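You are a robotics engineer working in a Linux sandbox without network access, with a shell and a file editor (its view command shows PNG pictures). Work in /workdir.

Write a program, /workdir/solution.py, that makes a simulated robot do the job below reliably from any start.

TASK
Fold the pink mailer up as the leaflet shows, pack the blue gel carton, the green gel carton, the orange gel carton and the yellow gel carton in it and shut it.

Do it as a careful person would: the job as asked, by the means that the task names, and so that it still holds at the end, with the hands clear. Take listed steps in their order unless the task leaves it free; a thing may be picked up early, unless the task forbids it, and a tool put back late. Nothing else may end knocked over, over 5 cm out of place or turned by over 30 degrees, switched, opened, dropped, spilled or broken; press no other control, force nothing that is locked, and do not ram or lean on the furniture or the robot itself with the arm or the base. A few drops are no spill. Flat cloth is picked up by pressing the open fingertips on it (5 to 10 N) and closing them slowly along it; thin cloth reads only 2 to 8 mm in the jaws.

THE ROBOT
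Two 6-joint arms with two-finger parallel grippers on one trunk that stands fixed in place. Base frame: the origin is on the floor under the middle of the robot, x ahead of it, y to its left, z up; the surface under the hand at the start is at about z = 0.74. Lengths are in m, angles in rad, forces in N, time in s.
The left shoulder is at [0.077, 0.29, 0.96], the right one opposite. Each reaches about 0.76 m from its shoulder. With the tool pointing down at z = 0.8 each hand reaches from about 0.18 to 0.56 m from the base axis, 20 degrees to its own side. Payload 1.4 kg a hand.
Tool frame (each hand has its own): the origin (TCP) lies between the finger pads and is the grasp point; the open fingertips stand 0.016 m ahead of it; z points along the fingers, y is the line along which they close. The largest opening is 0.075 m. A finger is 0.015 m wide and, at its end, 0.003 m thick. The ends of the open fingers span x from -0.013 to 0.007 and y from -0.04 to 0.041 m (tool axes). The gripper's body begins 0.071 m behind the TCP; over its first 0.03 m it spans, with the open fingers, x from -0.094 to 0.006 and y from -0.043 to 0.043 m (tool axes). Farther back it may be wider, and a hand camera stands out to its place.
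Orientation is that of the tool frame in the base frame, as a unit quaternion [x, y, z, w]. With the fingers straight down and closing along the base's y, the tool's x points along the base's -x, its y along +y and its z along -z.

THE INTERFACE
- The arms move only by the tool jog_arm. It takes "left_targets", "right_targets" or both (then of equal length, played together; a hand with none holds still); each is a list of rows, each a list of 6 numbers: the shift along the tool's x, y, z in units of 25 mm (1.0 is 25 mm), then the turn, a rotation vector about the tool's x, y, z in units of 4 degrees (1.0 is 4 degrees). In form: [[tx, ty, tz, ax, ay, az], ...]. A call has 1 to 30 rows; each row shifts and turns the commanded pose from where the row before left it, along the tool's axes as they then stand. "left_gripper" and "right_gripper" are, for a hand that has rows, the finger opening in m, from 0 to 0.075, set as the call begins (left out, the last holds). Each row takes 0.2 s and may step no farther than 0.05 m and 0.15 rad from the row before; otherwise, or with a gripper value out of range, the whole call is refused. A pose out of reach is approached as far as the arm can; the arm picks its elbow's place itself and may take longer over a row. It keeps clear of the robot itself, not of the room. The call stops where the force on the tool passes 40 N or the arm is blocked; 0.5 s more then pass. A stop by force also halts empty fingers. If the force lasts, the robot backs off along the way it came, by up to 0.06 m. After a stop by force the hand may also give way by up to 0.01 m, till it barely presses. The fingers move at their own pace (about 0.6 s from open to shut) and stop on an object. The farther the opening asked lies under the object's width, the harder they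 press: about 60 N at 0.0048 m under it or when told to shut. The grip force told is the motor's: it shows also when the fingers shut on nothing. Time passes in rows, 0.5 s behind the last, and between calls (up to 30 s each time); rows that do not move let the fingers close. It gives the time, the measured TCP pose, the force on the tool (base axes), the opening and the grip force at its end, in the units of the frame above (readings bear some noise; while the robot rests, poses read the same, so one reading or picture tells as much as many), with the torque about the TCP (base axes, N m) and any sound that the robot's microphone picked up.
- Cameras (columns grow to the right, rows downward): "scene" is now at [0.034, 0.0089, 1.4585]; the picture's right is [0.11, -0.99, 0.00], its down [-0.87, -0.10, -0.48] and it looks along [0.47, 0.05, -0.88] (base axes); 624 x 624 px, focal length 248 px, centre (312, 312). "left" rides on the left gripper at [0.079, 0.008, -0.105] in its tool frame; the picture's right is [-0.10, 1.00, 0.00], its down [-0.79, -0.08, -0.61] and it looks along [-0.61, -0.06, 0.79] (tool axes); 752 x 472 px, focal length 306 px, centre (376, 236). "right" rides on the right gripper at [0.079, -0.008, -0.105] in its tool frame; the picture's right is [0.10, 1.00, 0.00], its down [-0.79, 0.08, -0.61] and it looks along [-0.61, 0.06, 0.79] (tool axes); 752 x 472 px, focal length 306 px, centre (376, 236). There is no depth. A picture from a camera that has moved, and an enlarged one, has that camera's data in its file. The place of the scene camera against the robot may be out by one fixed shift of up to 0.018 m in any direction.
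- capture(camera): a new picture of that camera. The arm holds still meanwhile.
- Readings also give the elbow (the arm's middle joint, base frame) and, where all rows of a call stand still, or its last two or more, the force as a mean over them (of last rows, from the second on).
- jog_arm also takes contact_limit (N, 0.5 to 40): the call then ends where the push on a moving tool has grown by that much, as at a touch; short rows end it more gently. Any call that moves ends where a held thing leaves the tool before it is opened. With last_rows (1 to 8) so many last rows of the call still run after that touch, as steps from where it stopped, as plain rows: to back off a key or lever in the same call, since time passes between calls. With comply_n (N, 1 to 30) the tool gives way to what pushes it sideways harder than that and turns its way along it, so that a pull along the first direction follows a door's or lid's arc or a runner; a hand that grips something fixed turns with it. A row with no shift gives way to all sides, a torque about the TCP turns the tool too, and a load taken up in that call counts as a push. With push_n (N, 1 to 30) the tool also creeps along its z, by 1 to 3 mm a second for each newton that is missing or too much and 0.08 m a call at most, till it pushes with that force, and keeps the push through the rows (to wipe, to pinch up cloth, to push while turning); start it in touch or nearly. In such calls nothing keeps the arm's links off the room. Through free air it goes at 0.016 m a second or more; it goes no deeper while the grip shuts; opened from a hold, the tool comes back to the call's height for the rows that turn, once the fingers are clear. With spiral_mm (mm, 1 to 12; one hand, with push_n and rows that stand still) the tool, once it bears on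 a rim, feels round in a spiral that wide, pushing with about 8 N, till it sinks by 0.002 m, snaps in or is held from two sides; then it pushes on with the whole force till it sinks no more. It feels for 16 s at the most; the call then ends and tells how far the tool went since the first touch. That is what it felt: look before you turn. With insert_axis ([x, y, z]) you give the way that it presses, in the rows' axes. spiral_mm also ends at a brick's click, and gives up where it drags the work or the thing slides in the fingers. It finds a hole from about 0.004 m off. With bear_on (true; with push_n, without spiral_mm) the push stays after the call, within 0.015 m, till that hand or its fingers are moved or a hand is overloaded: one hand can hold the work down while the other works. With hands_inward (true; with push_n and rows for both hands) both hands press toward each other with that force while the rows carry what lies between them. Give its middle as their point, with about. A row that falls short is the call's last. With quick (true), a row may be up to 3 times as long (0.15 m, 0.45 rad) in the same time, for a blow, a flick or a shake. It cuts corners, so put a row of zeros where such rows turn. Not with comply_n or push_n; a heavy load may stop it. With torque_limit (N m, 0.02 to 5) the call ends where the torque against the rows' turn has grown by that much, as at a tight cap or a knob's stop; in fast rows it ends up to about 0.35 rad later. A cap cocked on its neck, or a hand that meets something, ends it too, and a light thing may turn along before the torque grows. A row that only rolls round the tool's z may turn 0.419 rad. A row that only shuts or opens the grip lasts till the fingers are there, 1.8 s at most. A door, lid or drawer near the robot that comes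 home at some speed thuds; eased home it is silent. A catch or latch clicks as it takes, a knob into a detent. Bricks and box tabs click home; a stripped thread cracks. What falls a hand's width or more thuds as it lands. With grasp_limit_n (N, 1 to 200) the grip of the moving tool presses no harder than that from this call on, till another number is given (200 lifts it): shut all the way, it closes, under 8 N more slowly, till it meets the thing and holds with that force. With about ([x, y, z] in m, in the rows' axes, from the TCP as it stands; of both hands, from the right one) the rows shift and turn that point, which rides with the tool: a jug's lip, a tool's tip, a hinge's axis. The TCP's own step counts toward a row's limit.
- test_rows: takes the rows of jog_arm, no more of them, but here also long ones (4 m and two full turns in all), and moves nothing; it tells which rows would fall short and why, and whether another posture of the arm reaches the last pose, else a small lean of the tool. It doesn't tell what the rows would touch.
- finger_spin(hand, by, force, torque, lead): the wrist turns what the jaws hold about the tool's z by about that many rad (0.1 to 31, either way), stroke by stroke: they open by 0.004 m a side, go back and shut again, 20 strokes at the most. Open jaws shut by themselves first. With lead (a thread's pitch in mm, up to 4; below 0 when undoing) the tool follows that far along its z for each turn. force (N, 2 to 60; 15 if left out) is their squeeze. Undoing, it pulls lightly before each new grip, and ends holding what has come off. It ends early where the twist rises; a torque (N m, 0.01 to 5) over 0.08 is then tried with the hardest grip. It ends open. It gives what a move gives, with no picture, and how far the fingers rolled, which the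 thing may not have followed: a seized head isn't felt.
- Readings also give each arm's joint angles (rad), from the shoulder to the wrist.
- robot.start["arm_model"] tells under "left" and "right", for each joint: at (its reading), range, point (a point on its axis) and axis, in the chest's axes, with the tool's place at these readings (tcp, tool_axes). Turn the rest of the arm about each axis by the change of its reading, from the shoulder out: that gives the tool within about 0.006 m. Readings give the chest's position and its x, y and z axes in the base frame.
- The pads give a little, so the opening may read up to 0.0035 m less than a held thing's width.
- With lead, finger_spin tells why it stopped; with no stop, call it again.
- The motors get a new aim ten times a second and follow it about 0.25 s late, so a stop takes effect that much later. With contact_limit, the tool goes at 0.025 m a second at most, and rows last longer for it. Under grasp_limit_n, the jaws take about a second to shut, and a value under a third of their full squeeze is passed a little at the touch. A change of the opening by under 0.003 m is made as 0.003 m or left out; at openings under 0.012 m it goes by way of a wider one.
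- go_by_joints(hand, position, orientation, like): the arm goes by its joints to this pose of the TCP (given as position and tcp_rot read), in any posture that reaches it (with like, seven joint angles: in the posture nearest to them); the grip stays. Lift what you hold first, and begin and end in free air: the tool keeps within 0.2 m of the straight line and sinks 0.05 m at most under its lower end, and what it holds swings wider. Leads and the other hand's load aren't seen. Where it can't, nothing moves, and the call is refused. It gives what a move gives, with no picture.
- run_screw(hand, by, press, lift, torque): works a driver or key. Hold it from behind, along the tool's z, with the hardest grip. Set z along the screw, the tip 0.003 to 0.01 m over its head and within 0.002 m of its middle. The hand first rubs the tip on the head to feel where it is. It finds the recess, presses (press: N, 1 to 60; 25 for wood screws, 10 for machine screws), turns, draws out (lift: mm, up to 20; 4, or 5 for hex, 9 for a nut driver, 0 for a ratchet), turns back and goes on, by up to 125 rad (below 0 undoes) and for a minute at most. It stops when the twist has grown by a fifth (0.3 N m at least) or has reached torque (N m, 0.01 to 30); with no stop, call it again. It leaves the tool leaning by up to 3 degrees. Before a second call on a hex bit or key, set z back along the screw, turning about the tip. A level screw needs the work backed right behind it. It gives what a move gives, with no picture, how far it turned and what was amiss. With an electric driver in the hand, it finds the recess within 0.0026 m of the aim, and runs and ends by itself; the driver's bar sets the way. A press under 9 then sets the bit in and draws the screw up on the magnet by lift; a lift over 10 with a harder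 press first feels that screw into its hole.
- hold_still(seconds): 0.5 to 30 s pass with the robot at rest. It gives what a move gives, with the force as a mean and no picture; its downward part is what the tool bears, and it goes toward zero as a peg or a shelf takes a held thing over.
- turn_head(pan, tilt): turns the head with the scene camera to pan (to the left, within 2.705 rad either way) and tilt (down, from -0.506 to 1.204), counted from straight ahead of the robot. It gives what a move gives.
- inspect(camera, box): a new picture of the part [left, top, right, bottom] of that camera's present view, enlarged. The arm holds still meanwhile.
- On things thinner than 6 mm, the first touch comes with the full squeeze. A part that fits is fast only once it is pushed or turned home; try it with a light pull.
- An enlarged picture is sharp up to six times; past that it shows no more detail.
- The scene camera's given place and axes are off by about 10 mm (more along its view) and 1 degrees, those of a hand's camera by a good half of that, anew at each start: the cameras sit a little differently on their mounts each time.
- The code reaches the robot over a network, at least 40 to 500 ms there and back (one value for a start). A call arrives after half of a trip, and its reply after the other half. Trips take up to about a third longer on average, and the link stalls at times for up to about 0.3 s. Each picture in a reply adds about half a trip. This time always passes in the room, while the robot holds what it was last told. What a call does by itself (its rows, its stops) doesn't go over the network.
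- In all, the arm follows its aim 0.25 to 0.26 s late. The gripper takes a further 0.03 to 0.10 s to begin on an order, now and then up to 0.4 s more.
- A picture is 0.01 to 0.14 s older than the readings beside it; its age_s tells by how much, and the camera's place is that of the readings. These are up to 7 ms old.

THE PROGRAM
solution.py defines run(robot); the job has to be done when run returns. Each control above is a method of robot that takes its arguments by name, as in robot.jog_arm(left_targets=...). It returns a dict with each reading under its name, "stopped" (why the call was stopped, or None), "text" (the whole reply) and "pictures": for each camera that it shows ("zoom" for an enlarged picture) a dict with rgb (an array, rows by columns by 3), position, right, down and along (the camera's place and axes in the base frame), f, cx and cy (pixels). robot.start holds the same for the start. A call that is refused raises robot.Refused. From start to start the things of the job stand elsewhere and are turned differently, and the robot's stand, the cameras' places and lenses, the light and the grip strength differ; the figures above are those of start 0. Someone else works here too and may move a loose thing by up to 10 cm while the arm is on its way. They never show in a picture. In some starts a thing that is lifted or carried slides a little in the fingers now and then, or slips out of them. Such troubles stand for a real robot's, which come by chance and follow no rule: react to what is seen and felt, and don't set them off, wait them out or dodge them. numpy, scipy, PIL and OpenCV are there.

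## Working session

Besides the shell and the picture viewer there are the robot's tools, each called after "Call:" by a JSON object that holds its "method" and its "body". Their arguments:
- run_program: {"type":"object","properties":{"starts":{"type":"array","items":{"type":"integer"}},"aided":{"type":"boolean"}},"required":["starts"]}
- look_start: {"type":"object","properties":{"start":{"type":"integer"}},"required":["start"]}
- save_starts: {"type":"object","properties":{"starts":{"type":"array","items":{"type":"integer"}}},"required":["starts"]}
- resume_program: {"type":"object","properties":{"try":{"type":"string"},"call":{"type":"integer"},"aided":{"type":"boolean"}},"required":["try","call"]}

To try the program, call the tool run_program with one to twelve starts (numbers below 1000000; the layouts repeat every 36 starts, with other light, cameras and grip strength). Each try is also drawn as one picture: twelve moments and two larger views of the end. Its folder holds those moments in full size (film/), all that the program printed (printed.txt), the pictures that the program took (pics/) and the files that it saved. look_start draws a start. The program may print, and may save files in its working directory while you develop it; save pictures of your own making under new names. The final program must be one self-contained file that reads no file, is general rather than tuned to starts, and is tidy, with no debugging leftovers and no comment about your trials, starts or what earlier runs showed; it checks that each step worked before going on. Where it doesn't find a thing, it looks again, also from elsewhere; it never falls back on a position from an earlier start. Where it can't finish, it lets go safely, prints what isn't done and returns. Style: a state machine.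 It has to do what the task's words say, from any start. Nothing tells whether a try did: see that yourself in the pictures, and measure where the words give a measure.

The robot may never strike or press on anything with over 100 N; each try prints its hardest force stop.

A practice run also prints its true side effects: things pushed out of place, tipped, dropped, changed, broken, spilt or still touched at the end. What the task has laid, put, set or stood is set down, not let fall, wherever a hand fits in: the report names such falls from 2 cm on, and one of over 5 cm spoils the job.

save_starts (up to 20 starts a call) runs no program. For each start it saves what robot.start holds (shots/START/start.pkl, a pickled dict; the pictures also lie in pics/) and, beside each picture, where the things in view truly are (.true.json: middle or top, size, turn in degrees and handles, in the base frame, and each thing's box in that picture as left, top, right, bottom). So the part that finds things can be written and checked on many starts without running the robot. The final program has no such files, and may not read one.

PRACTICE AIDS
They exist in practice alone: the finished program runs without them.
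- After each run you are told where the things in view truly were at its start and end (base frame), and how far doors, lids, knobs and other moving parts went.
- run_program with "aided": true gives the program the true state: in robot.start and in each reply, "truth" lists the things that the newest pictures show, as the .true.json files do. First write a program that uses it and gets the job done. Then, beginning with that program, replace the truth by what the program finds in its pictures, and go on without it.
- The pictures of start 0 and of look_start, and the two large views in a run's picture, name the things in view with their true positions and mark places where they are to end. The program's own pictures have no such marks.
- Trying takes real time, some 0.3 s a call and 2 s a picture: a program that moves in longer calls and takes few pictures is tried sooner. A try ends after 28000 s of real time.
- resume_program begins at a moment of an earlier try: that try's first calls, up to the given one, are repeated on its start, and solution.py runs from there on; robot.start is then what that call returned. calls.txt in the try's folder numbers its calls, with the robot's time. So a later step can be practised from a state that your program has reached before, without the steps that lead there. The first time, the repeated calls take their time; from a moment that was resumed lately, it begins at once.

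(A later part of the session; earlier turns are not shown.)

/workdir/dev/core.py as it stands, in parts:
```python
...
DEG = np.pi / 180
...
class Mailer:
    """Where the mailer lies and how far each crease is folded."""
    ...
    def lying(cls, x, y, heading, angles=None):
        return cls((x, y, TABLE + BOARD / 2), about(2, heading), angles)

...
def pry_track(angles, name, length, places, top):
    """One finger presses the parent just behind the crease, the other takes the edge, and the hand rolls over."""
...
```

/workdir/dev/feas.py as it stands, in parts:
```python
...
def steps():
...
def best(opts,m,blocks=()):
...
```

```bash
cd /workdir && cat exp/common.py exp/pry.py exp/pry2.py dev/feas.py dev/mock.py build.py tab.py; python3 tab.py
```

```text
import pickle
np.set_printoptions(suppress=True,precision=1,linewidth=200)
CAL7={'left':([0.75,-0.16,0.75,-0.67,-1.69,0.77],[-1.8,8.24,6.56],[0.07,0.05,-0.29]),'right':([0.62,0.39,-1.41,1.72,-2.81,1.28],[0.89,-0.66,3.35],[0.26,0.22,0.41])}
TRUE_NAMES={'front':'front wall','back':'back wall','tuck':'tuck flap'}
def true_name(n):
    n=TRUE_NAMES.get(n,n).replace('outer','outer wall').replace('inner','inner wall').replace(' top',' wall top').replace(' wing',' lid wing')
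    return 'pink mailer '+n
KNOWN={}
def true_mailer(truth):
    for t in truth: KNOWN[t['name']]=t
    m=KNOWN['pink mailer']; ang={}
    for n in PANELS:
        t=KNOWN.get(true_name(n))
        if t and 'now' in t: ang[n]=t['now']*DEG
    yaw=m['yaw']*DEG
    ts=[t for t in truth if 'pivot' in t and t['name'] in map(true_name,('front','back','left outer','right outer'))]
    c=np.array(m['centre'][:2])*1000
    if len(ts)>=3:
        nom={true_name('front'):(0,-66.5),true_name('back'):(0,66.5),true_name('left outer'):(-108.3,0),true_name('right outer'):(108.3,0)}
        A=np.array([nom[t['name']] for t in ts]+[(0,0)]); B=np.array([t['pivot'][:2] for t in ts]+[m['centre'][:2]])*1000
        a,b=A-A.mean(0),B-B.mean(0); y2=np.arctan2((a[:,0]*b[:,1]-a[:,1]*b[:,0]).sum(),(a*b).sum())
        if abs(np.angle(np.exp(1j*(y2-yaw))))<DEG: yaw=y2; c=B.mean(0)-about(2,yaw)[:2,:2]@A.mean(0)
    return Mailer.lying(*c,yaw,ang)
class Lab:
    def __init__(s,robot,cal=CAL7):
        s.robot=robot; s.body=b=Body(robot)
        for arm in b.arms:
            arm.offsets=np.array(cal[arm.name][0])*DEG; arm.aim=arm.q
        s.m=true_mailer(robot.start['truth'])
        s.props=[Block(np.array(t['centre'])*1000,(100,60,45),t['yaw']*DEG) for t in robot.start['truth'] if 'gel carton' in t['name']]
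        s.park={a:np.array([a.side*1.2,0.1,1.7,1.3,0,0]) for a in b.arms}
        for arm in b.arms: b.anchor(arm,arm.reading)
    def scene(s,arm): return Scene(s.m,s.props,s.body.other(arm).balls())
    def go(s,arm,q,room=15,step=35):
        path=find_path(s.scene(arm),arm.side,arm.opening,arm.aim,q,room)
        s.body.move(arm,timed(path,arm.side,step))
    def look(s):
        s.m=true_mailer(s.robot.capture(camera='scene')['truth'])
    def update(s):
        s.m=true_mailer(s.body.reply.get('truth',[])); return s.m
    def angles(s): return {k:round(v/DEG,1) for k,v in s.m.angles.items() if abs(v)>0.5*DEG}
    def local(s,p): return (p-s.m.place)@s.m.axes
EDGE={'front':(45,63),'left front ear':(-92,62.2),'right front ear':(-92,62.2),'left inner':(0,60.8),'right inner':(0,60.8),'left back ear':(92,62.2),'right back ear':(92,62.2),'tuck':(0,56.5),'left wing':(210,54),'right wing':(210,54)}
def pry(lab,arm,name,press=10,squeeze=6,top=45,speed=2.0,back=4,parts=5,dwell=0,leans=(0,10,-10,20,-20)):
    b=lab.body; m=lab.m; P=PANELS[name]; along,L=EDGE[name]
    h=P.hinge+along*abs(P.axis); out=m.way(P.parent,P.outward); ax=m.way(P.parent,P.axis)
    pivot=m.point(P.parent,h-back*P.outward)+UP*BOARD/2
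    gap=min(75,L+back+6); best=None
    for sg in(1,-1):
      for lean in leans:
        R0=turn(out*lean*DEG)@np.c_[np.cross(sg*out,-UP),sg*out,-UP]
        low=7*np.sign(R0[2,0])*-1 if lean else 0
        def pose(phi,g,up=0):
            R=turn(ax*phi)@R0
            return arm.posture(pivot+up*UP,R,np.array([low,-sg*g/2,16]))
        phis=np.arange(0,top+.1,speed)*DEG-2.6*DEG
        g=L+back
        qs=np.array([pose(p,g) for p in phis]); sc=min(joint_room(qs).min(),0.25)-abs(lean)*0.002
        if sc>0 and lab.scene(arm).room(pose(phis[0],gap,25),arm.side,gap)[0]>5 and(best is None or sc>best[0]): best=(sc,sg,lean,low,qs,pose(phis[0],gap,25),pose(phis[0],gap,3),pose(phis[0],gap,0),pose(phis[-1],75,40))
    if best is None: print(name,'no pose'); return
    sc,sg,lean,low,qs,q25,q3,q0,qout=best; print(name,arm.name,'sg',sg,'lean',lean,'room',round(sc,2),'press',press,'squeeze',squeeze)
    def say(tag):
        lab.update(); r=b.reply; A=np.array([low,-sg*arm.gap/2,16]); B=A*(1,-1,1); loc=lambda p:np.array([(p-pivot)@out-back,(p-pivot)@ax,p[2]-TABLE])
        e=lab.m.point(name,h+L*P.outward); n=lab.m.way(name,UP); print(f' {tag:6s} over {(arm.point(B)-e)@n:.1f} gap {arm.gap:.1f} f {r[arm.name+"_finger_force"]} A',loc(arm.point(A)),'B',loc(arm.point(B)),'F',np.array(r[arm.name+'_wrist_force'])@np.c_[out,ax,UP],[round(lab.m.angles[k]/DEG,1) for k in(name,P.parent)],(lab.m.place-m.place)@np.c_[out,ax])
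    arm.opening=gap; lab.go(arm,q25); b.move(arm,timed([q25,q3],arm.side,8)); b.settle(arm); pass
    mid=np.array([low,0,16.]); A=np.array([low,-sg*(L+back)/2,16])
    b.move(arm,[q0,q0,q0],-UP*press*np.array([[.3],[.7],[1]]),mid); pass
    arm.opening=0; b.move(arm,[qs[0]]*8,-UP*press,(mid+A)/2,grasp_limit_n=squeeze); say('shut')
    for part in np.array_split(qs,parts):
        b.move(arm,part,-UP*press,A); say('roll')
        if arm.gap<52: break
        for k in range(dwell):
            b.take(lab.robot.hold_still(seconds=3)); say('dwell')
            if arm.gap<52: break
    else:
        lab.robot.capture(camera=arm.name); lab.look()
        b.take(lab.robot.hold_still(seconds=6)); say('held')
    arm.opening=75; b.move(arm,[arm.aim]*3,grasp_limit_n=200); pass
    q=arm.posture(arm.point()+UP*40,arm.pose[1]); b.move(arm,timed([arm.aim,q],arm.side,10)); say('off')
def run(robot):
    lab=Lab(robot); b=lab.body
    for arm in b.arms: lab.go(arm,lab.park[arm])
    lab.look()
    pry(lab,b.right,'right front ear',10,6,top=12,parts=1,dwell=5)
    pry(lab,b.right,'right back ear',10,6,top=45,speed=6,parts=1)
    pry(lab,b.right,'right inner',20,12,top=40,speed=2,parts=8)
    pry(lab,b.right,'right front ear',10,6,top=45,parts=5)
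    pry(lab,b.right,'front',20,12,top=40,speed=2,parts=8)
import sys,time,pickle; sys.path.insert(0,'/workdir/dev')
from core import *
np.set_printoptions(suppress=True,precision=1,linewidth=200)
def shapes_of(t,idx=None):
    n=len(t.stations); return [t.stations[i].mailer for i in (idx or [0,n//3,n//2,n-5,n-1])]
def grid(us,vs): return [(u,v) for u in us for v in vs]
def steps():
    S={}; A={}
    for sd,nm in SIDES.items():
        w=nm+' wing'; S['pry '+w]=[(pry_track({},w,54,[196.,210,224],52*DEG),None)]
        t=back_track({w:30*DEG},w); S['back '+nm]=[(t,hold_track(shapes_of(t,[0,8,10,12,17]),grid([-75,-25,25,75],[-50,-15])))]
    A['back']=83*DEG
    S['pry front']=[(pry_track(A,'front',63,[-90.,-60,-30,30,60,90],35*DEG),None)]
    S['front']=[]
    for u in(-70,70):
        t=front_track({**A,'front':17*DEG},u); S['front'].append((t,hold_track(shapes_of(t),grid([-75,-25,25,75],[10,40]))))
    A['front']=83*DEG
    for e in('left front ear','left back ear','right front ear','right back ear'):
        t=ear_track(A,e); S[e]=[(t,hold_track(shapes_of(t),grid([-60,-20,20,60],[-25,0,25])))]; A[e]=80*DEG
    for sd,nm in SIDES.items():
        S['pry '+nm]=[(pry_track(A,nm+' inner',60.8,[-10.,10],40*DEG),None)]
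        t=roll_track({**A,nm+' inner':18*DEG},sd); S['roll '+nm]=[(t,hold_track(shapes_of(t,[0,11,12,15]),grid([-sd*75,-sd*40,0],[-25,0,25])))]
    return S
def best(opts,m,blocks=()):
    out=[]
    for t,h in opts:
        for side in(1,-1):
            if h is None:
                p=t.solve(m,side,blocks)
                if p: out.append((p.cost,side))
            else:
                p=solve_pair(t,h,m,side,blocks)
                if p: out.append((p[0].cost+p[1].cost,side))
    return min(out) if out else None
if __name__=='__main__':
    t0=time.time(); S=steps(); print('build',time.time()-t0)
    for k,o in S.items():
        print(k,[np.isfinite(t.cost).sum(1).tolist() for t,h in o],[np.isfinite(h.cost).sum(1)[0] for t,h in o if h])
"""dry run of solution.py against an ideal arm with no physics"""
import sys,pickle,runpy,copy,time,os; sys.path.insert(0,'/workdir/dev')
import json
from core import *
class Refused(Exception): pass
class Mock:
    Refused=Refused
    def __init__(s,n):
        s.start=pickle.load(open(f'/workdir/shots/{n}/start.pkl','rb'))
        s.start['truth']=json.load(open(f'/workdir/shots/{n}/pics/000_scene.true.json'))['things']
        s.pose={h:[np.array(s.start[h+'_position'])*1000,Rotation.from_quat(s.start[h+'_tcp_rot']).as_matrix()] for h in('left','right')}
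        s.q={h:joints_for(*s.pose[h],sd) for h,sd in(('left',1),('right',-1))}; s.gap={'left':.075,'right':.075}; s.t=0; s.calls=0
    def reply(s):
        r=dict(s.start); r.update(t=s.t,stopped=None,text=''); s.calls+=1
        for h,sd in(('left',1),('right',-1)):
            q=joints_for(*s.pose[h],sd); q=s.q[h]=np.clip(s.q[h],q-STICTION,q+STICTION); r[h+'_joint angles']=[-sd*q[0],q[1],0,q[2],q[3],np.pi/2+sd*q[4],-sd*q[5]]; r[h+'_finger_gap']=s.gap[h]
        return r
    def jog_arm(s,**k):
        for h,sd in(('left',1),('right',-1)):
            rows=k.get(h+'_targets') or []
            assert len(rows)<=30
            for r in np.array(rows):
                assert np.linalg.norm(r[:3])*25<=50 and np.linalg.norm(r[3:])*4*DEG<=0.15,r
                p,R=s.pose[h]; s.pose[h]=[p+R@r[:3]*25,R@turn(r[3:]*4*DEG)]
                q=joints_for(*s.pose[h],sd); s.q[h]=np.clip(s.q[h],q-STICTION,q+STICTION); assert joint_room(q)>-0.002 or (q[2]>0.26 and joint_room(np.r_[q[:2],1,q[3:]])>-0.002),(h,q)
            if h+'_gripper' in k: s.gap[h]=k[h+'_gripper']; assert 0<=s.gap[h]<=0.075
        s.t+=0.7+0.2*max(len(k.get(h+'_targets') or []) for h in s.gap); return s.reply()
    def go_by_joints(s,hand,position,orientation,like=None):
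        s.pose[hand]=[np.array(position)*1000,Rotation.from_quat(orientation).as_matrix()]; return s.reply()
    def hold_still(s,seconds): s.t+=seconds; return s.reply()
    def turn_head(s,**k): return s.reply()
    def capture(s,camera): return dict(pictures={camera:s.start['pictures'][camera]},truth=s.start['truth'])
    def inspect(s,camera,box): return dict(pictures={'zoom':s.start['pictures'][camera]},truth=s.start['truth'])
if __name__=='__main__':
    os.makedirs('/tmp/mock',exist_ok=True); os.chdir('/tmp/mock')
    for n in sys.argv[1:]:
        t=time.time(); r=Mock(int(n)); runpy.run_path('/workdir/solution.py')['run'](r); print('start',n,'sim',round(r.t),'calls',r.calls,'cpu',round(time.time()-t,1))
import sys,glob
parts=sorted(glob.glob('/workdir/src/[0-9]*.py'))
if len(sys.argv)>1: parts=[p for p in parts if not p.endswith('99_run.py')]+sys.argv[1:]
open('/workdir/solution.py','w').write('\n\n'.join(open(p).read().rstrip()+'\n' for p in parts))
open('/workdir/dev/core.py','w').write('\n\n'.join(open(p).read().rstrip()+'\n' for p in sorted(glob.glob('/workdir/src/[0-9]*.py'))))
compile(open('/workdir/solution.py').read(),'solution.py','exec')
import json,pickle,numpy as np
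for i in range(36):
    T={}
    for c in ['scene','left','right']:
        try:
            for t in json.load(open(f'shots/{i}/pics/000_{c}.true.json'))['things']: T[t['name']]=t
        except Exception as e: pass
    d=pickle.load(open(f'shots/{i}/start.pkl','rb'))
    m=T['pink mailer']
    c=np.array(m['centre'])
    bw=T.get('pink mailer back wall'); fw=T.get('pink mailer front wall')
    if bw: v=np.array(bw['centre'])-c
    else: v=c-np.array(fw['centre'])
    s=f"{i:2d} M {c[0]:.3f} {c[1]:.3f} {c[2]:.3f} sz{m['size']} back@{np.degrees(np.arctan2(v[1],v[0])):.0f} "
    for n in ['blue','green','orange','yellow']:
        t=T.get(n+' gel carton')
        if t: s+=f"{n[0]}({t['centre'][0]:.2f},{t['centre'][1]:.2f},{t['yaw']:.0f}) "
    s+=f"{t['size'] if t else ''} L{np.round(d['left_position'],2)} R{np.round(d['right_position'],2)} {d['chest position'][2]}"
    print(s)
 0 M 0.347 0.139 0.741 sz[0.216, 0.133, 0.003] back@77 b(0.67,-0.20,9) g(0.66,-0.12,4) o(0.65,-0.06,7) y(0.64,0.01,3) [0.085, 0.036, 0.036] L[0.3  0.14 0.98] R[ 0.35 -0.17  0.95] 0.96
 1 M 0.286 0.177 0.741 sz[0.216, 0.133, 0.003] back@41 b(0.57,-0.17,-18) g(0.60,-0.11,-23) o(0.62,-0.04,-20) y(0.65,0.02,-24) [0.085, 0.036, 0.036] L[0.3  0.15 1.01] R[ 0.31 -0.13  0.95] 0.9599
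 2 M 0.293 -0.092 0.741 sz[0.216, 0.133, 0.003] back@5 b(0.49,-0.43,-168) g(0.51,-0.49,-173) o(0.52,-0.56,-170) y(0.53,-0.63,-174) [0.085, 0.036, 0.036] L[ 0.28 -0.    0.95] R[ 0.16 -0.54  1.01] 0.96
 3 M 0.390 0.106 0.741 sz[0.216, 0.133, 0.003] back@13 b(0.64,-0.10,-144) g(0.67,-0.16,-149) o(0.71,-0.21,-146) y(0.75,-0.27,-150) [0.085, 0.036, 0.036] L[0.32 0.1  0.97] R[ 0.33 -0.22  0.99] 0.9599
 4 M 0.283 0.175 0.741 sz[0.216, 0.133, 0.003] back@45 b(0.66,0.06,-145) g(0.69,-0.00,-150) o(0.73,-0.06,-147) y(0.77,-0.12,-151) [0.085, 0.036, 0.036] L[0.29 0.16 0.98] R[ 0.28 -0.44  1.01] 0.9601
 5 M 0.312 0.097 0.741 sz[0.216, 0.133, 0.003] back@67 b(0.58,-0.22,-4) g(0.59,-0.15,-9) o(0.60,-0.08,-6) y(0.61,-0.01,-10) [0.085, 0.036, 0.036] L[0.32 0.1  0.98] R[ 0.34 -0.21  0.97] 0.9599
 6 M 0.337 0.169 0.741 sz[0.216, 0.133, 0.003] back@13 b(0.55,-0.03,-164) g(0.57,-0.10,-169) o(0.58,-0.17,-166) y(0.60,-0.24,-170) [0.085, 0.036, 0.036] L[0.31 0.11 0.95] R[ 0.32 -0.53  0.95] 0.9599
 7 M 0.402 -0.069 0.741 sz[0.216, 0.133, 0.003] back@18 b(0.42,-0.45,-90) g(0.49,-0.46,-95) o(0.56,-0.46,-92) y(0.63,-0.47,-96) [0.085, 0.036, 0.036] L[ 0.27 -0.05  0.96] R[ 0.16 -0.54  0.99] 0.9601
 8 M 0.376 0.012 0.741 sz[0.216, 0.133, 0.003] back@31 b(0.43,-0.32,-142) g(0.47,-0.38,-148) o(0.51,-0.44,-145) y(0.54,-0.49,-149) [0.085, 0.036, 0.036] L[ 0.27 -0.01  0.95] R[ 0.27 -0.4   1.03] 0.9599
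 9 M 0.357 0.334 0.741 sz[0.216, 0.133, 0.003] back@79 b(0.68,0.10,144) g(0.63,0.04,139) o(0.59,-0.01,142) y(0.55,-0.07,138) [0.085, 0.036, 0.036] L[0.36 0.35 0.95] R[ 0.38 -0.44  0.94] 0.9599
10 M 0.283 0.174 0.741 sz[0.216, 0.133, 0.003] back@72 b(0.73,0.07,146) g(0.68,0.02,141) o(0.64,-0.04,144) y(0.60,-0.09,140) [0.085, 0.036, 0.036] L[0.35 0.18 0.95] R[ 0.35 -0.48  0.95] 0.9599
11 M 0.316 0.192 0.741 sz[0.216, 0.133, 0.003] back@62 b(0.57,-0.18,-10) g(0.58,-0.11,-15) o(0.60,-0.04,-12) y(0.62,0.02,-16) [0.085, 0.036, 0.036] L[0.28 0.18 1.02] R[ 0.27 -0.45  0.97] 0.9599
12 M 0.347 0.083 0.741 sz[0.216, 0.133, 0.003] back@31 b(0.57,-0.14,-30) g(0.61,-0.08,-35) o(0.65,-0.03,-32) y(0.69,0.03,-36) [0.085, 0.036, 0.036] L[0.35 0.18 0.95] R[ 0.35 -0.17  0.95] 0.9601
13 M 0.304 0.177 0.741 sz[0.216, 0.133, 0.003] back@64 b(0.61,-0.24,9) g(0.61,-0.17,4) o(0.60,-0.10,7) y(0.59,-0.03,3) [0.085, 0.036, 0.036] L[0.32 0.11 0.99] R[ 0.3  -0.14  0.97] 0.96
14 M 0.267 0.203 0.741 sz[0.216, 0.133, 0.003] back@80 b(0.51,-0.04,-54) g(0.57,-0.01,-59) o(0.63,0.03,-56) y(0.69,0.07,-60) [0.085, 0.036, 0.036] L[0.29 0.17 0.98] R[ 0.32 -0.08  0.95] 0.96
15 M 0.351 0.223 0.741 sz[0.216, 0.133, 0.003] back@17 b(0.56,0.03,-136) g(0.60,-0.02,-141) o(0.65,-0.07,-138) y(0.70,-0.13,-142) [0.085, 0.036, 0.036] L[0.32 0.23 0.95] R[ 0.28 -0.43  0.97] 0.9601
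16 M 0.290 0.008 0.741 sz[0.216, 0.133, 0.003] back@1 b(0.25,-0.42,-84) g(0.32,-0.41,-89) o(0.39,-0.41,-86) y(0.46,-0.41,-90) [0.085, 0.036, 0.036] L[0.27 0.   0.95] R[ 0.16 -0.54  1.02] 0.96
17 M 0.324 0.141 0.741 sz[0.216, 0.133, 0.003] back@13 b(0.70,0.04,172) g(0.69,-0.03,167) o(0.67,-0.10,170) y(0.66,-0.17,166) [0.085, 0.036, 0.036] L[0.29 0.16 1.02] R[ 0.36 -0.16  0.96] 0.96
18 M 0.342 0.192 0.741 sz[0.216, 0.133, 0.003] back@50 b(0.71,-0.14,12) g(0.70,-0.07,7) o(0.69,-0.01,10) y(0.68,0.07,6) [0.085, 0.036, 0.036] L[0.36 0.17 0.95] R[ 0.32 -0.11  0.95] 0.9601
19 M 0.305 0.147 0.741 sz[0.216, 0.133, 0.003] back@55 b(0.72,-0.01,45) g(0.67,0.04,40) o(0.62,0.09,43) y(0.58,0.14,39) [0.085, 0.036, 0.036] L[0.33 0.22 0.98] R[ 0.36 -0.47  0.95] 0.9601
20 M 0.332 0.195 0.741 sz[0.216, 0.133, 0.003] back@45 b(0.74,0.06,126) g(0.68,0.03,121) o(0.62,-0.01,124) y(0.56,-0.05,120) [0.085, 0.036, 0.036] L[0.34 0.26 0.99] R[ 0.29 -0.43  0.97] 0.9602
21 M 0.365 0.185 0.741 sz[0.216, 0.133, 0.003] back@21 b(0.49,-0.11,-62) g(0.56,-0.08,-67) o(0.62,-0.05,-64) y(0.69,-0.02,-68) [0.085, 0.036, 0.036] L[0.28 0.18 1.01] R[ 0.32 -0.11  0.95] 0.9601
22 M 0.347 0.098 0.741 sz[0.216, 0.133, 0.003] back@21 b(0.67,0.00,-148) g(0.71,-0.06,-153) o(0.74,-0.12,-150) y(0.77,-0.18,-154) [0.085, 0.036, 0.036] L[0.31 0.11 0.95] R[ 0.32 -0.53  0.95] 0.96
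23 M 0.314 0.207 0.741 sz[0.216, 0.133, 0.003] back@53 b(0.58,0.04,-164) g(0.60,-0.03,-169) o(0.61,-0.10,-166) y(0.63,-0.17,-170) [0.085, 0.036, 0.036] L[0.32 0.22 0.95] R[ 0.28 -0.44  1.01] 0.9599
24 M 0.327 0.205 0.741 sz[0.216, 0.133, 0.003] back@78 b(0.69,0.07,154) g(0.65,0.01,149) o(0.62,-0.05,152) y(0.58,-0.11,148) [0.085, 0.036, 0.036] L[0.38 0.23 0.95] R[ 0.26 -0.09  1.02] 0.9601
25 M 0.364 0.073 0.741 sz[0.216, 0.133, 0.003] back@17 b(0.75,0.04,143) g(0.70,-0.01,138) o(0.66,-0.07,141) y(0.61,-0.12,137) [0.085, 0.036, 0.036] L[0.31 0.12 0.95] R[ 0.3  -0.15  1.02] 0.9601
26 M 0.355 0.173 0.741 sz[0.216, 0.133, 0.003] back@64 b(0.50,-0.14,-48) g(0.55,-0.09,-53) o(0.61,-0.05,-50) y(0.66,-0.00,-54) [0.085, 0.036, 0.036] L[0.3  0.14 0.99] R[ 0.34 -0.5   0.95] 0.9599
27 M 0.347 0.211 0.741 sz[0.216, 0.133, 0.003] back@6 b(0.49,-0.02,-66) g(0.56,0.01,-71) o(0.63,0.03,-68) y(0.69,0.06,-72) [0.085, 0.036, 0.036] L[0.32 0.23 1.  ] R[ 0.27 -0.07  1.  ] 0.96
28 M 0.330 0.154 0.741 sz[0.216, 0.133, 0.003] back@19 b(0.56,-0.11,-134) g(0.61,-0.16,-139) o(0.65,-0.21,-136) y(0.70,-0.26,-140) [0.085, 0.036, 0.036] L[0.31 0.12 0.98] R[ 0.31 -0.55  0.95] 0.96
29 M 0.281 0.217 0.741 sz[0.216, 0.133, 0.003] back@72 b(0.68,-0.11,78) g(0.61,-0.10,73) o(0.55,-0.08,76) y(0.48,-0.06,72) [0.085, 0.036, 0.036] L[0.35 0.18 0.95] R[ 0.28 -0.44  0.99] 0.9599
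30 M 0.259 0.226 0.741 sz[0.216, 0.133, 0.003] back@45 b(0.62,-0.08,94) g(0.55,-0.09,89) o(0.48,-0.09,92) y(0.41,-0.09,88) [0.085, 0.036, 0.036] L[0.28 0.18 1.  ] R[ 0.31 -0.13  0.99] 0.9602
31 M 0.378 0.004 0.741 sz[0.216, 0.133, 0.003] back@11 b(0.53,-0.51,33) g(0.49,-0.45,28) o(0.46,-0.39,31) y(0.42,-0.33,27) [0.085, 0.036, 0.036] L[ 0.27 -0.02  0.96] R[ 0.16 -0.54  1.01] 0.96
32 M 0.306 0.103 0.741 sz[0.216, 0.133, 0.003] back@32 b(0.55,-0.08,-47) g(0.61,-0.04,-52) o(0.66,0.01,-49) y(0.71,0.05,-53) [0.085, 0.036, 0.036] L[0.36 0.17 0.95] R[ 0.32 -0.11  0.95] 0.9599
33 M 0.334 0.172 0.741 sz[0.216, 0.133, 0.003] back@16 b(0.65,0.02,135) g(0.59,-0.03,130) o(0.54,-0.07,133) y(0.49,-0.12,129) [0.085, 0.036, 0.036] L[0.28 0.18 1.01] R[ 0.31 -0.12  0.98] 0.96
34 M 0.366 0.163 0.741 sz[0.216, 0.133, 0.003] back@74 b(0.68,0.01,146) g(0.64,-0.04,141) o(0.60,-0.10,144) y(0.55,-0.16,140) [0.085, 0.036, 0.036] L[0.31 0.12 0.95] R[ 0.32 -0.1   0.95] 0.96
35 M 0.298 0.206 0.741 sz[0.216, 0.133, 0.003] back@37 b(0.60,-0.01,-163) g(0.61,-0.08,-168) o(0.63,-0.15,-165) y(0.65,-0.22,-169) [0.085, 0.036, 0.036] L[0.35 0.19 0.95] R[ 0.34 -0.51  0.95] 0.96
```

View /workdir/start0/pics/000_scene.png

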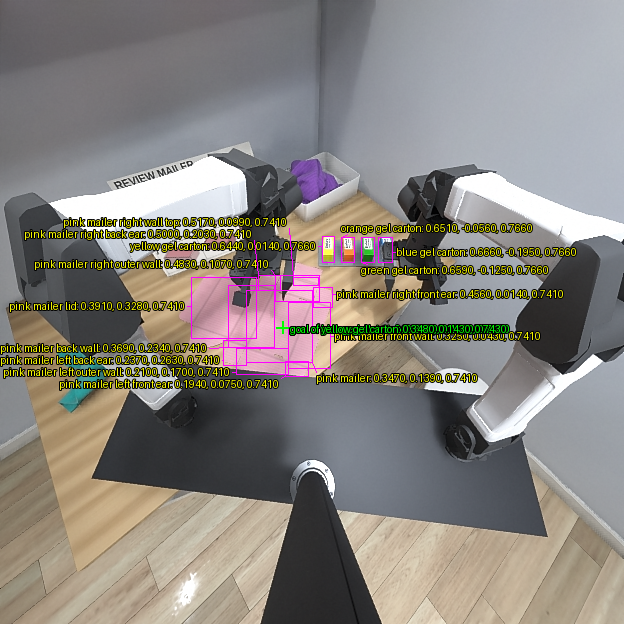

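View /workdir/pics/top0.png

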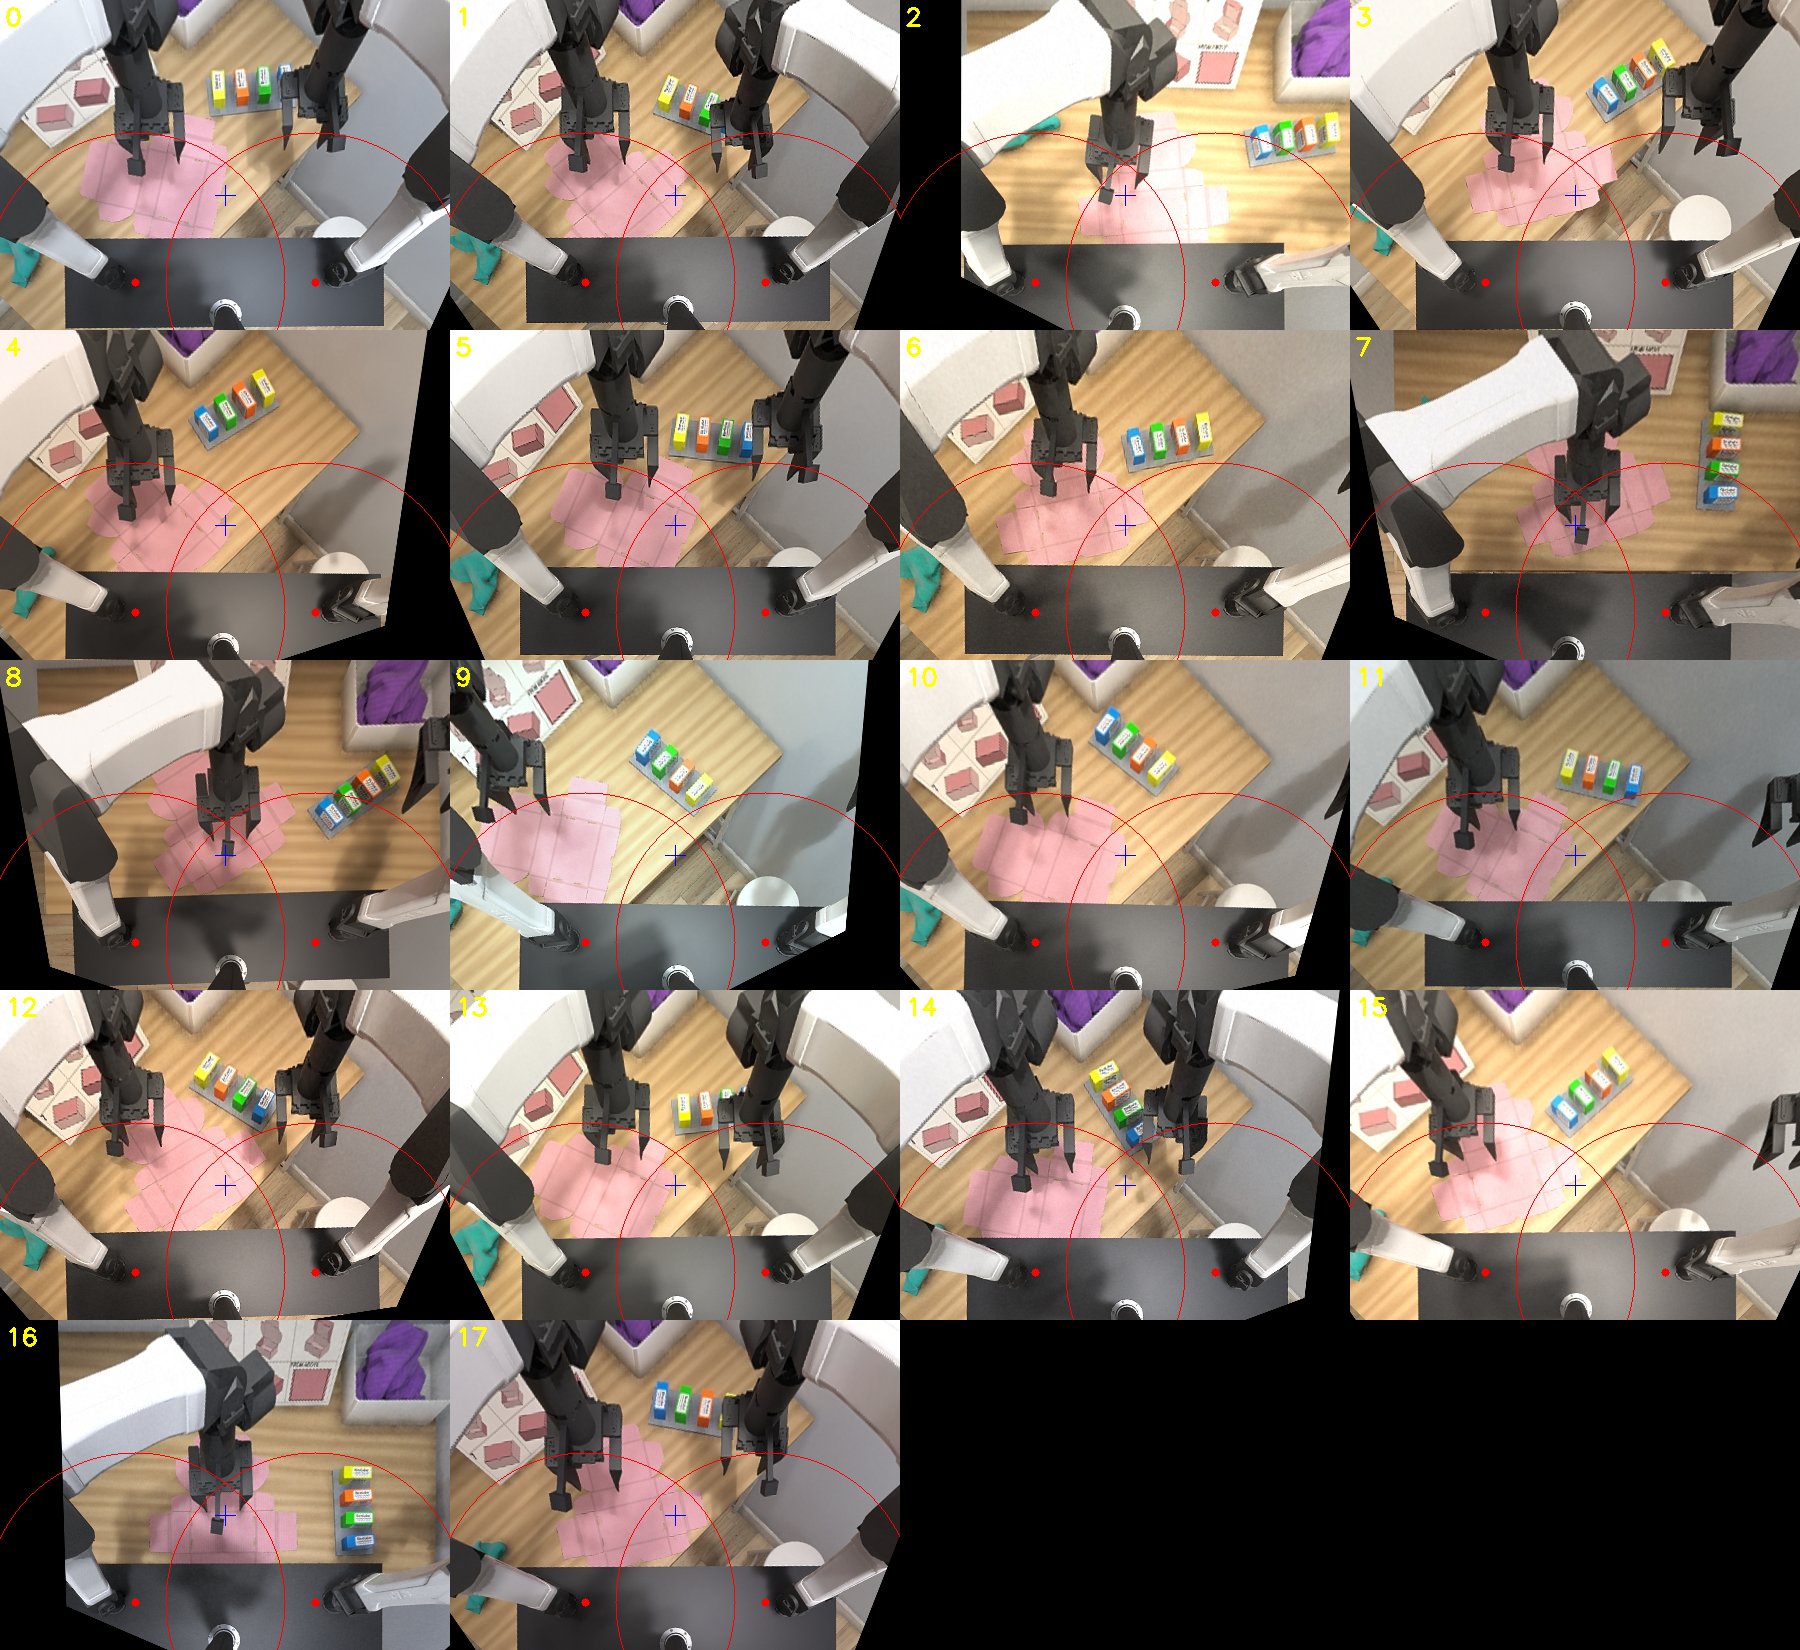

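```bash
cd /workdir && cat > dev/fmap.py <<'E'
import sys,time; sys.path.insert(0,'/workdir/dev')
from feas import *
S=steps()
A={}
S['pry left']=[(pry_track({},'left inner',60.8,[-54.,-10,10,54],40*DEG),None)]
S['pry right']=[(pry_track({},'right inner',60.8,[-54.,-10,10,54],40*DEG),None)]
names=list(S)
print(' '*18,' '.join(f'{n.replace("left","L").replace("right","R").replace("front","F").replace("back","B").replace(" ","")[:7]:>7s}' for n in names))
for x,y in eval(sys.argv[1]):
  for lid in eval(sys.argv[2]):
    m=Mailer.lying(x,y,(lid-90)*DEG); t0=time.time(); row=[]
    for n in names:
        b=best(S[n],m); row.append('   -   ' if b is None else f'{b[0]:6.2f}{"LR"[b[1]<0]}')
    print(f'{x:4d}{y:5d} lid{lid:4d} ',' '.join(row),f'{time.time()-t0:.1f}s',flush=True)
E
python3 build.py exp/common.py && python3 dev/fmap.py "[(400,-70),(350,0),(380,80),(340,150),(300,200)]" "[-30,0,30,60,90,120]"
```

```text
                   pryRwin      BR pryLwin      BL    pryF       F   LFear   LBear   RFear   RBear    pryR   rollR    pryL   rollL
 400  -70 lid -30    0.26R    -       -       -      0.06R   0.02L   0.01L    -      0.11R   0.04R   0.08R    -      0.07L   0.09L 3.1s
 400  -70 lid   0    0.28R    -       -       -      0.09R   0.13L   0.02L   0.03L   0.01R   0.04R   0.06R   0.10R   0.08L   0.09L 3.0s
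 400  -70 lid  30    0.31R    -       -       -      0.06L   0.02R   0.09L   0.05L   0.01R    -      0.07R   0.10R   0.08R    -    2.6s
 400  -70 lid  60     -       -      0.25R    -      0.08L   0.01R   0.14L   0.09L   0.03R    -      0.10R    -      0.23L    -    2.6s
 400  -70 lid  90    0.14L    -      0.33L    -      0.06R   0.01R    -       -      0.19R    -       -       -       -       -    3.6s
 400  -70 lid 120    0.09L    -       -       -      0.05R   0.03R   0.73R    -       -       -      0.14L    -      0.14R    -    1.9s
 350    0 lid -30    0.42L    -      0.25L    -      0.07R   0.07L   0.01L   0.11L    -      0.08R   0.12R    -      0.07L   0.09L 4.5s
 350    0 lid   0    0.27R    -       -       -      0.15R   0.21R   0.02L   0.02L   0.02R   0.02R   0.07R   0.09R   0.07L   0.09L 3.5s
 350    0 lid  30    0.25R    -       -       -      0.07L   0.07R    -      0.08L   0.01R   0.11R   0.07R   0.09R   0.12L    -    3.6s
 350    0 lid  60    0.37R    -      0.23R    -      0.07L   0.01R    -       -      0.02R    -      0.08R   0.16R    -       -    3.4s
 350    0 lid  90    0.13L    -       -       -      0.08R   0.01R    -       -      0.10R    -      0.30R    -       -       -    3.4s
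 350    0 lid 120    0.12L    -       -       -      0.06R   0.01R   0.13R    -       -      0.13L   0.08L    -       -       -    3.3s
 380   80 lid -30    0.23L    -      0.22L    -      0.07R   0.03L   0.01L   0.14L   0.15R   0.06R   0.08L    -      0.07L   0.10L 4.0s
 380   80 lid   0    0.37L    -      0.20L    -      0.07L   0.19R   0.01L   0.03L   0.03R   0.02R   0.08R   0.09R   0.06L   0.10L 4.7s
 380   80 lid  30     -       -       -       -      0.06L   0.03R   0.20L   0.05L   0.01R    -      0.07R   0.09R   0.07L    -    3.7s
 380   80 lid  60    0.29L    -       -       -      0.06L   0.01R   0.35L   0.44L   0.02R    -      0.14R   0.27R   0.20L    -    4.5s
 380   80 lid  90    0.15L    -      0.40L    -      0.07L   0.01R   0.13R    -      0.29R    -       -       -       -       -    3.1s
 380   80 lid 120    0.10L    -       -       -      0.06R   0.01R   0.05R    -      0.24L   0.35L   0.09L    -      0.27R    -    2.5s
 340  150 lid -30    0.14L    -      0.14L    -      0.09L   0.03L   0.01L   0.13L    -      0.07R   0.08L    -      0.07L   0.10L 3.5s
 340  150 lid   0    0.16L    -      0.13L    -      0.38L   0.21R   0.01L   0.04L   0.05R   0.02R   0.09L   0.09R   0.06L   0.10L 3.2s
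 340  150 lid  30    0.18L    -      0.14L    -      0.06L   0.04R    -      0.05L   0.01R   0.12R   0.07R   0.09R   0.08L    -    2.9s
 340  150 lid  60    0.13L    -      0.19L    -      0.06L   0.01R    -       -      0.02R    -      0.13R   0.13R    -       -    3.2s
 340  150 lid  90    0.14L    -       -       -      0.06L   0.01R    -       -      0.23L    -      0.12L    -       -       -    3.4s
 340  150 lid 120    0.19L    -       -       -      0.08L   0.01R   0.13R    -      0.13L   0.13L   0.09L    -       -       -    2.7s
 300  200 lid -30    0.10L    -      0.10L    -      0.08L   0.13L   0.01L   0.10L    -      0.15R   0.19L    -      0.07L   0.10L 3.1s
 300  200 lid   0    0.11L    -      0.10L    -       -       -      0.08L   0.05L   0.16R   0.02R   0.08L    -      0.06L    -    3.1s
 300  200 lid  30    0.12L    -      0.11L    -      0.07L   0.22R    -      0.06L   0.01R   0.07R   0.08R   0.09R   0.21L    -    4.0s
 300  200 lid  60    0.11L    -      0.13L    -      0.06L   0.01R    -       -      0.01R    -      0.11L   0.12R    -       -    2.8s
 300  200 lid  90    0.12L    -       -       -      0.06L   0.02R    -       -      0.29L   0.25L   0.10L    -       -       -    3.2s
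 300  200 lid 120     -       -       -       -      0.07L   0.01R   0.31R    -      0.12L   0.14L   0.09L    -       -       -    3.4s
```

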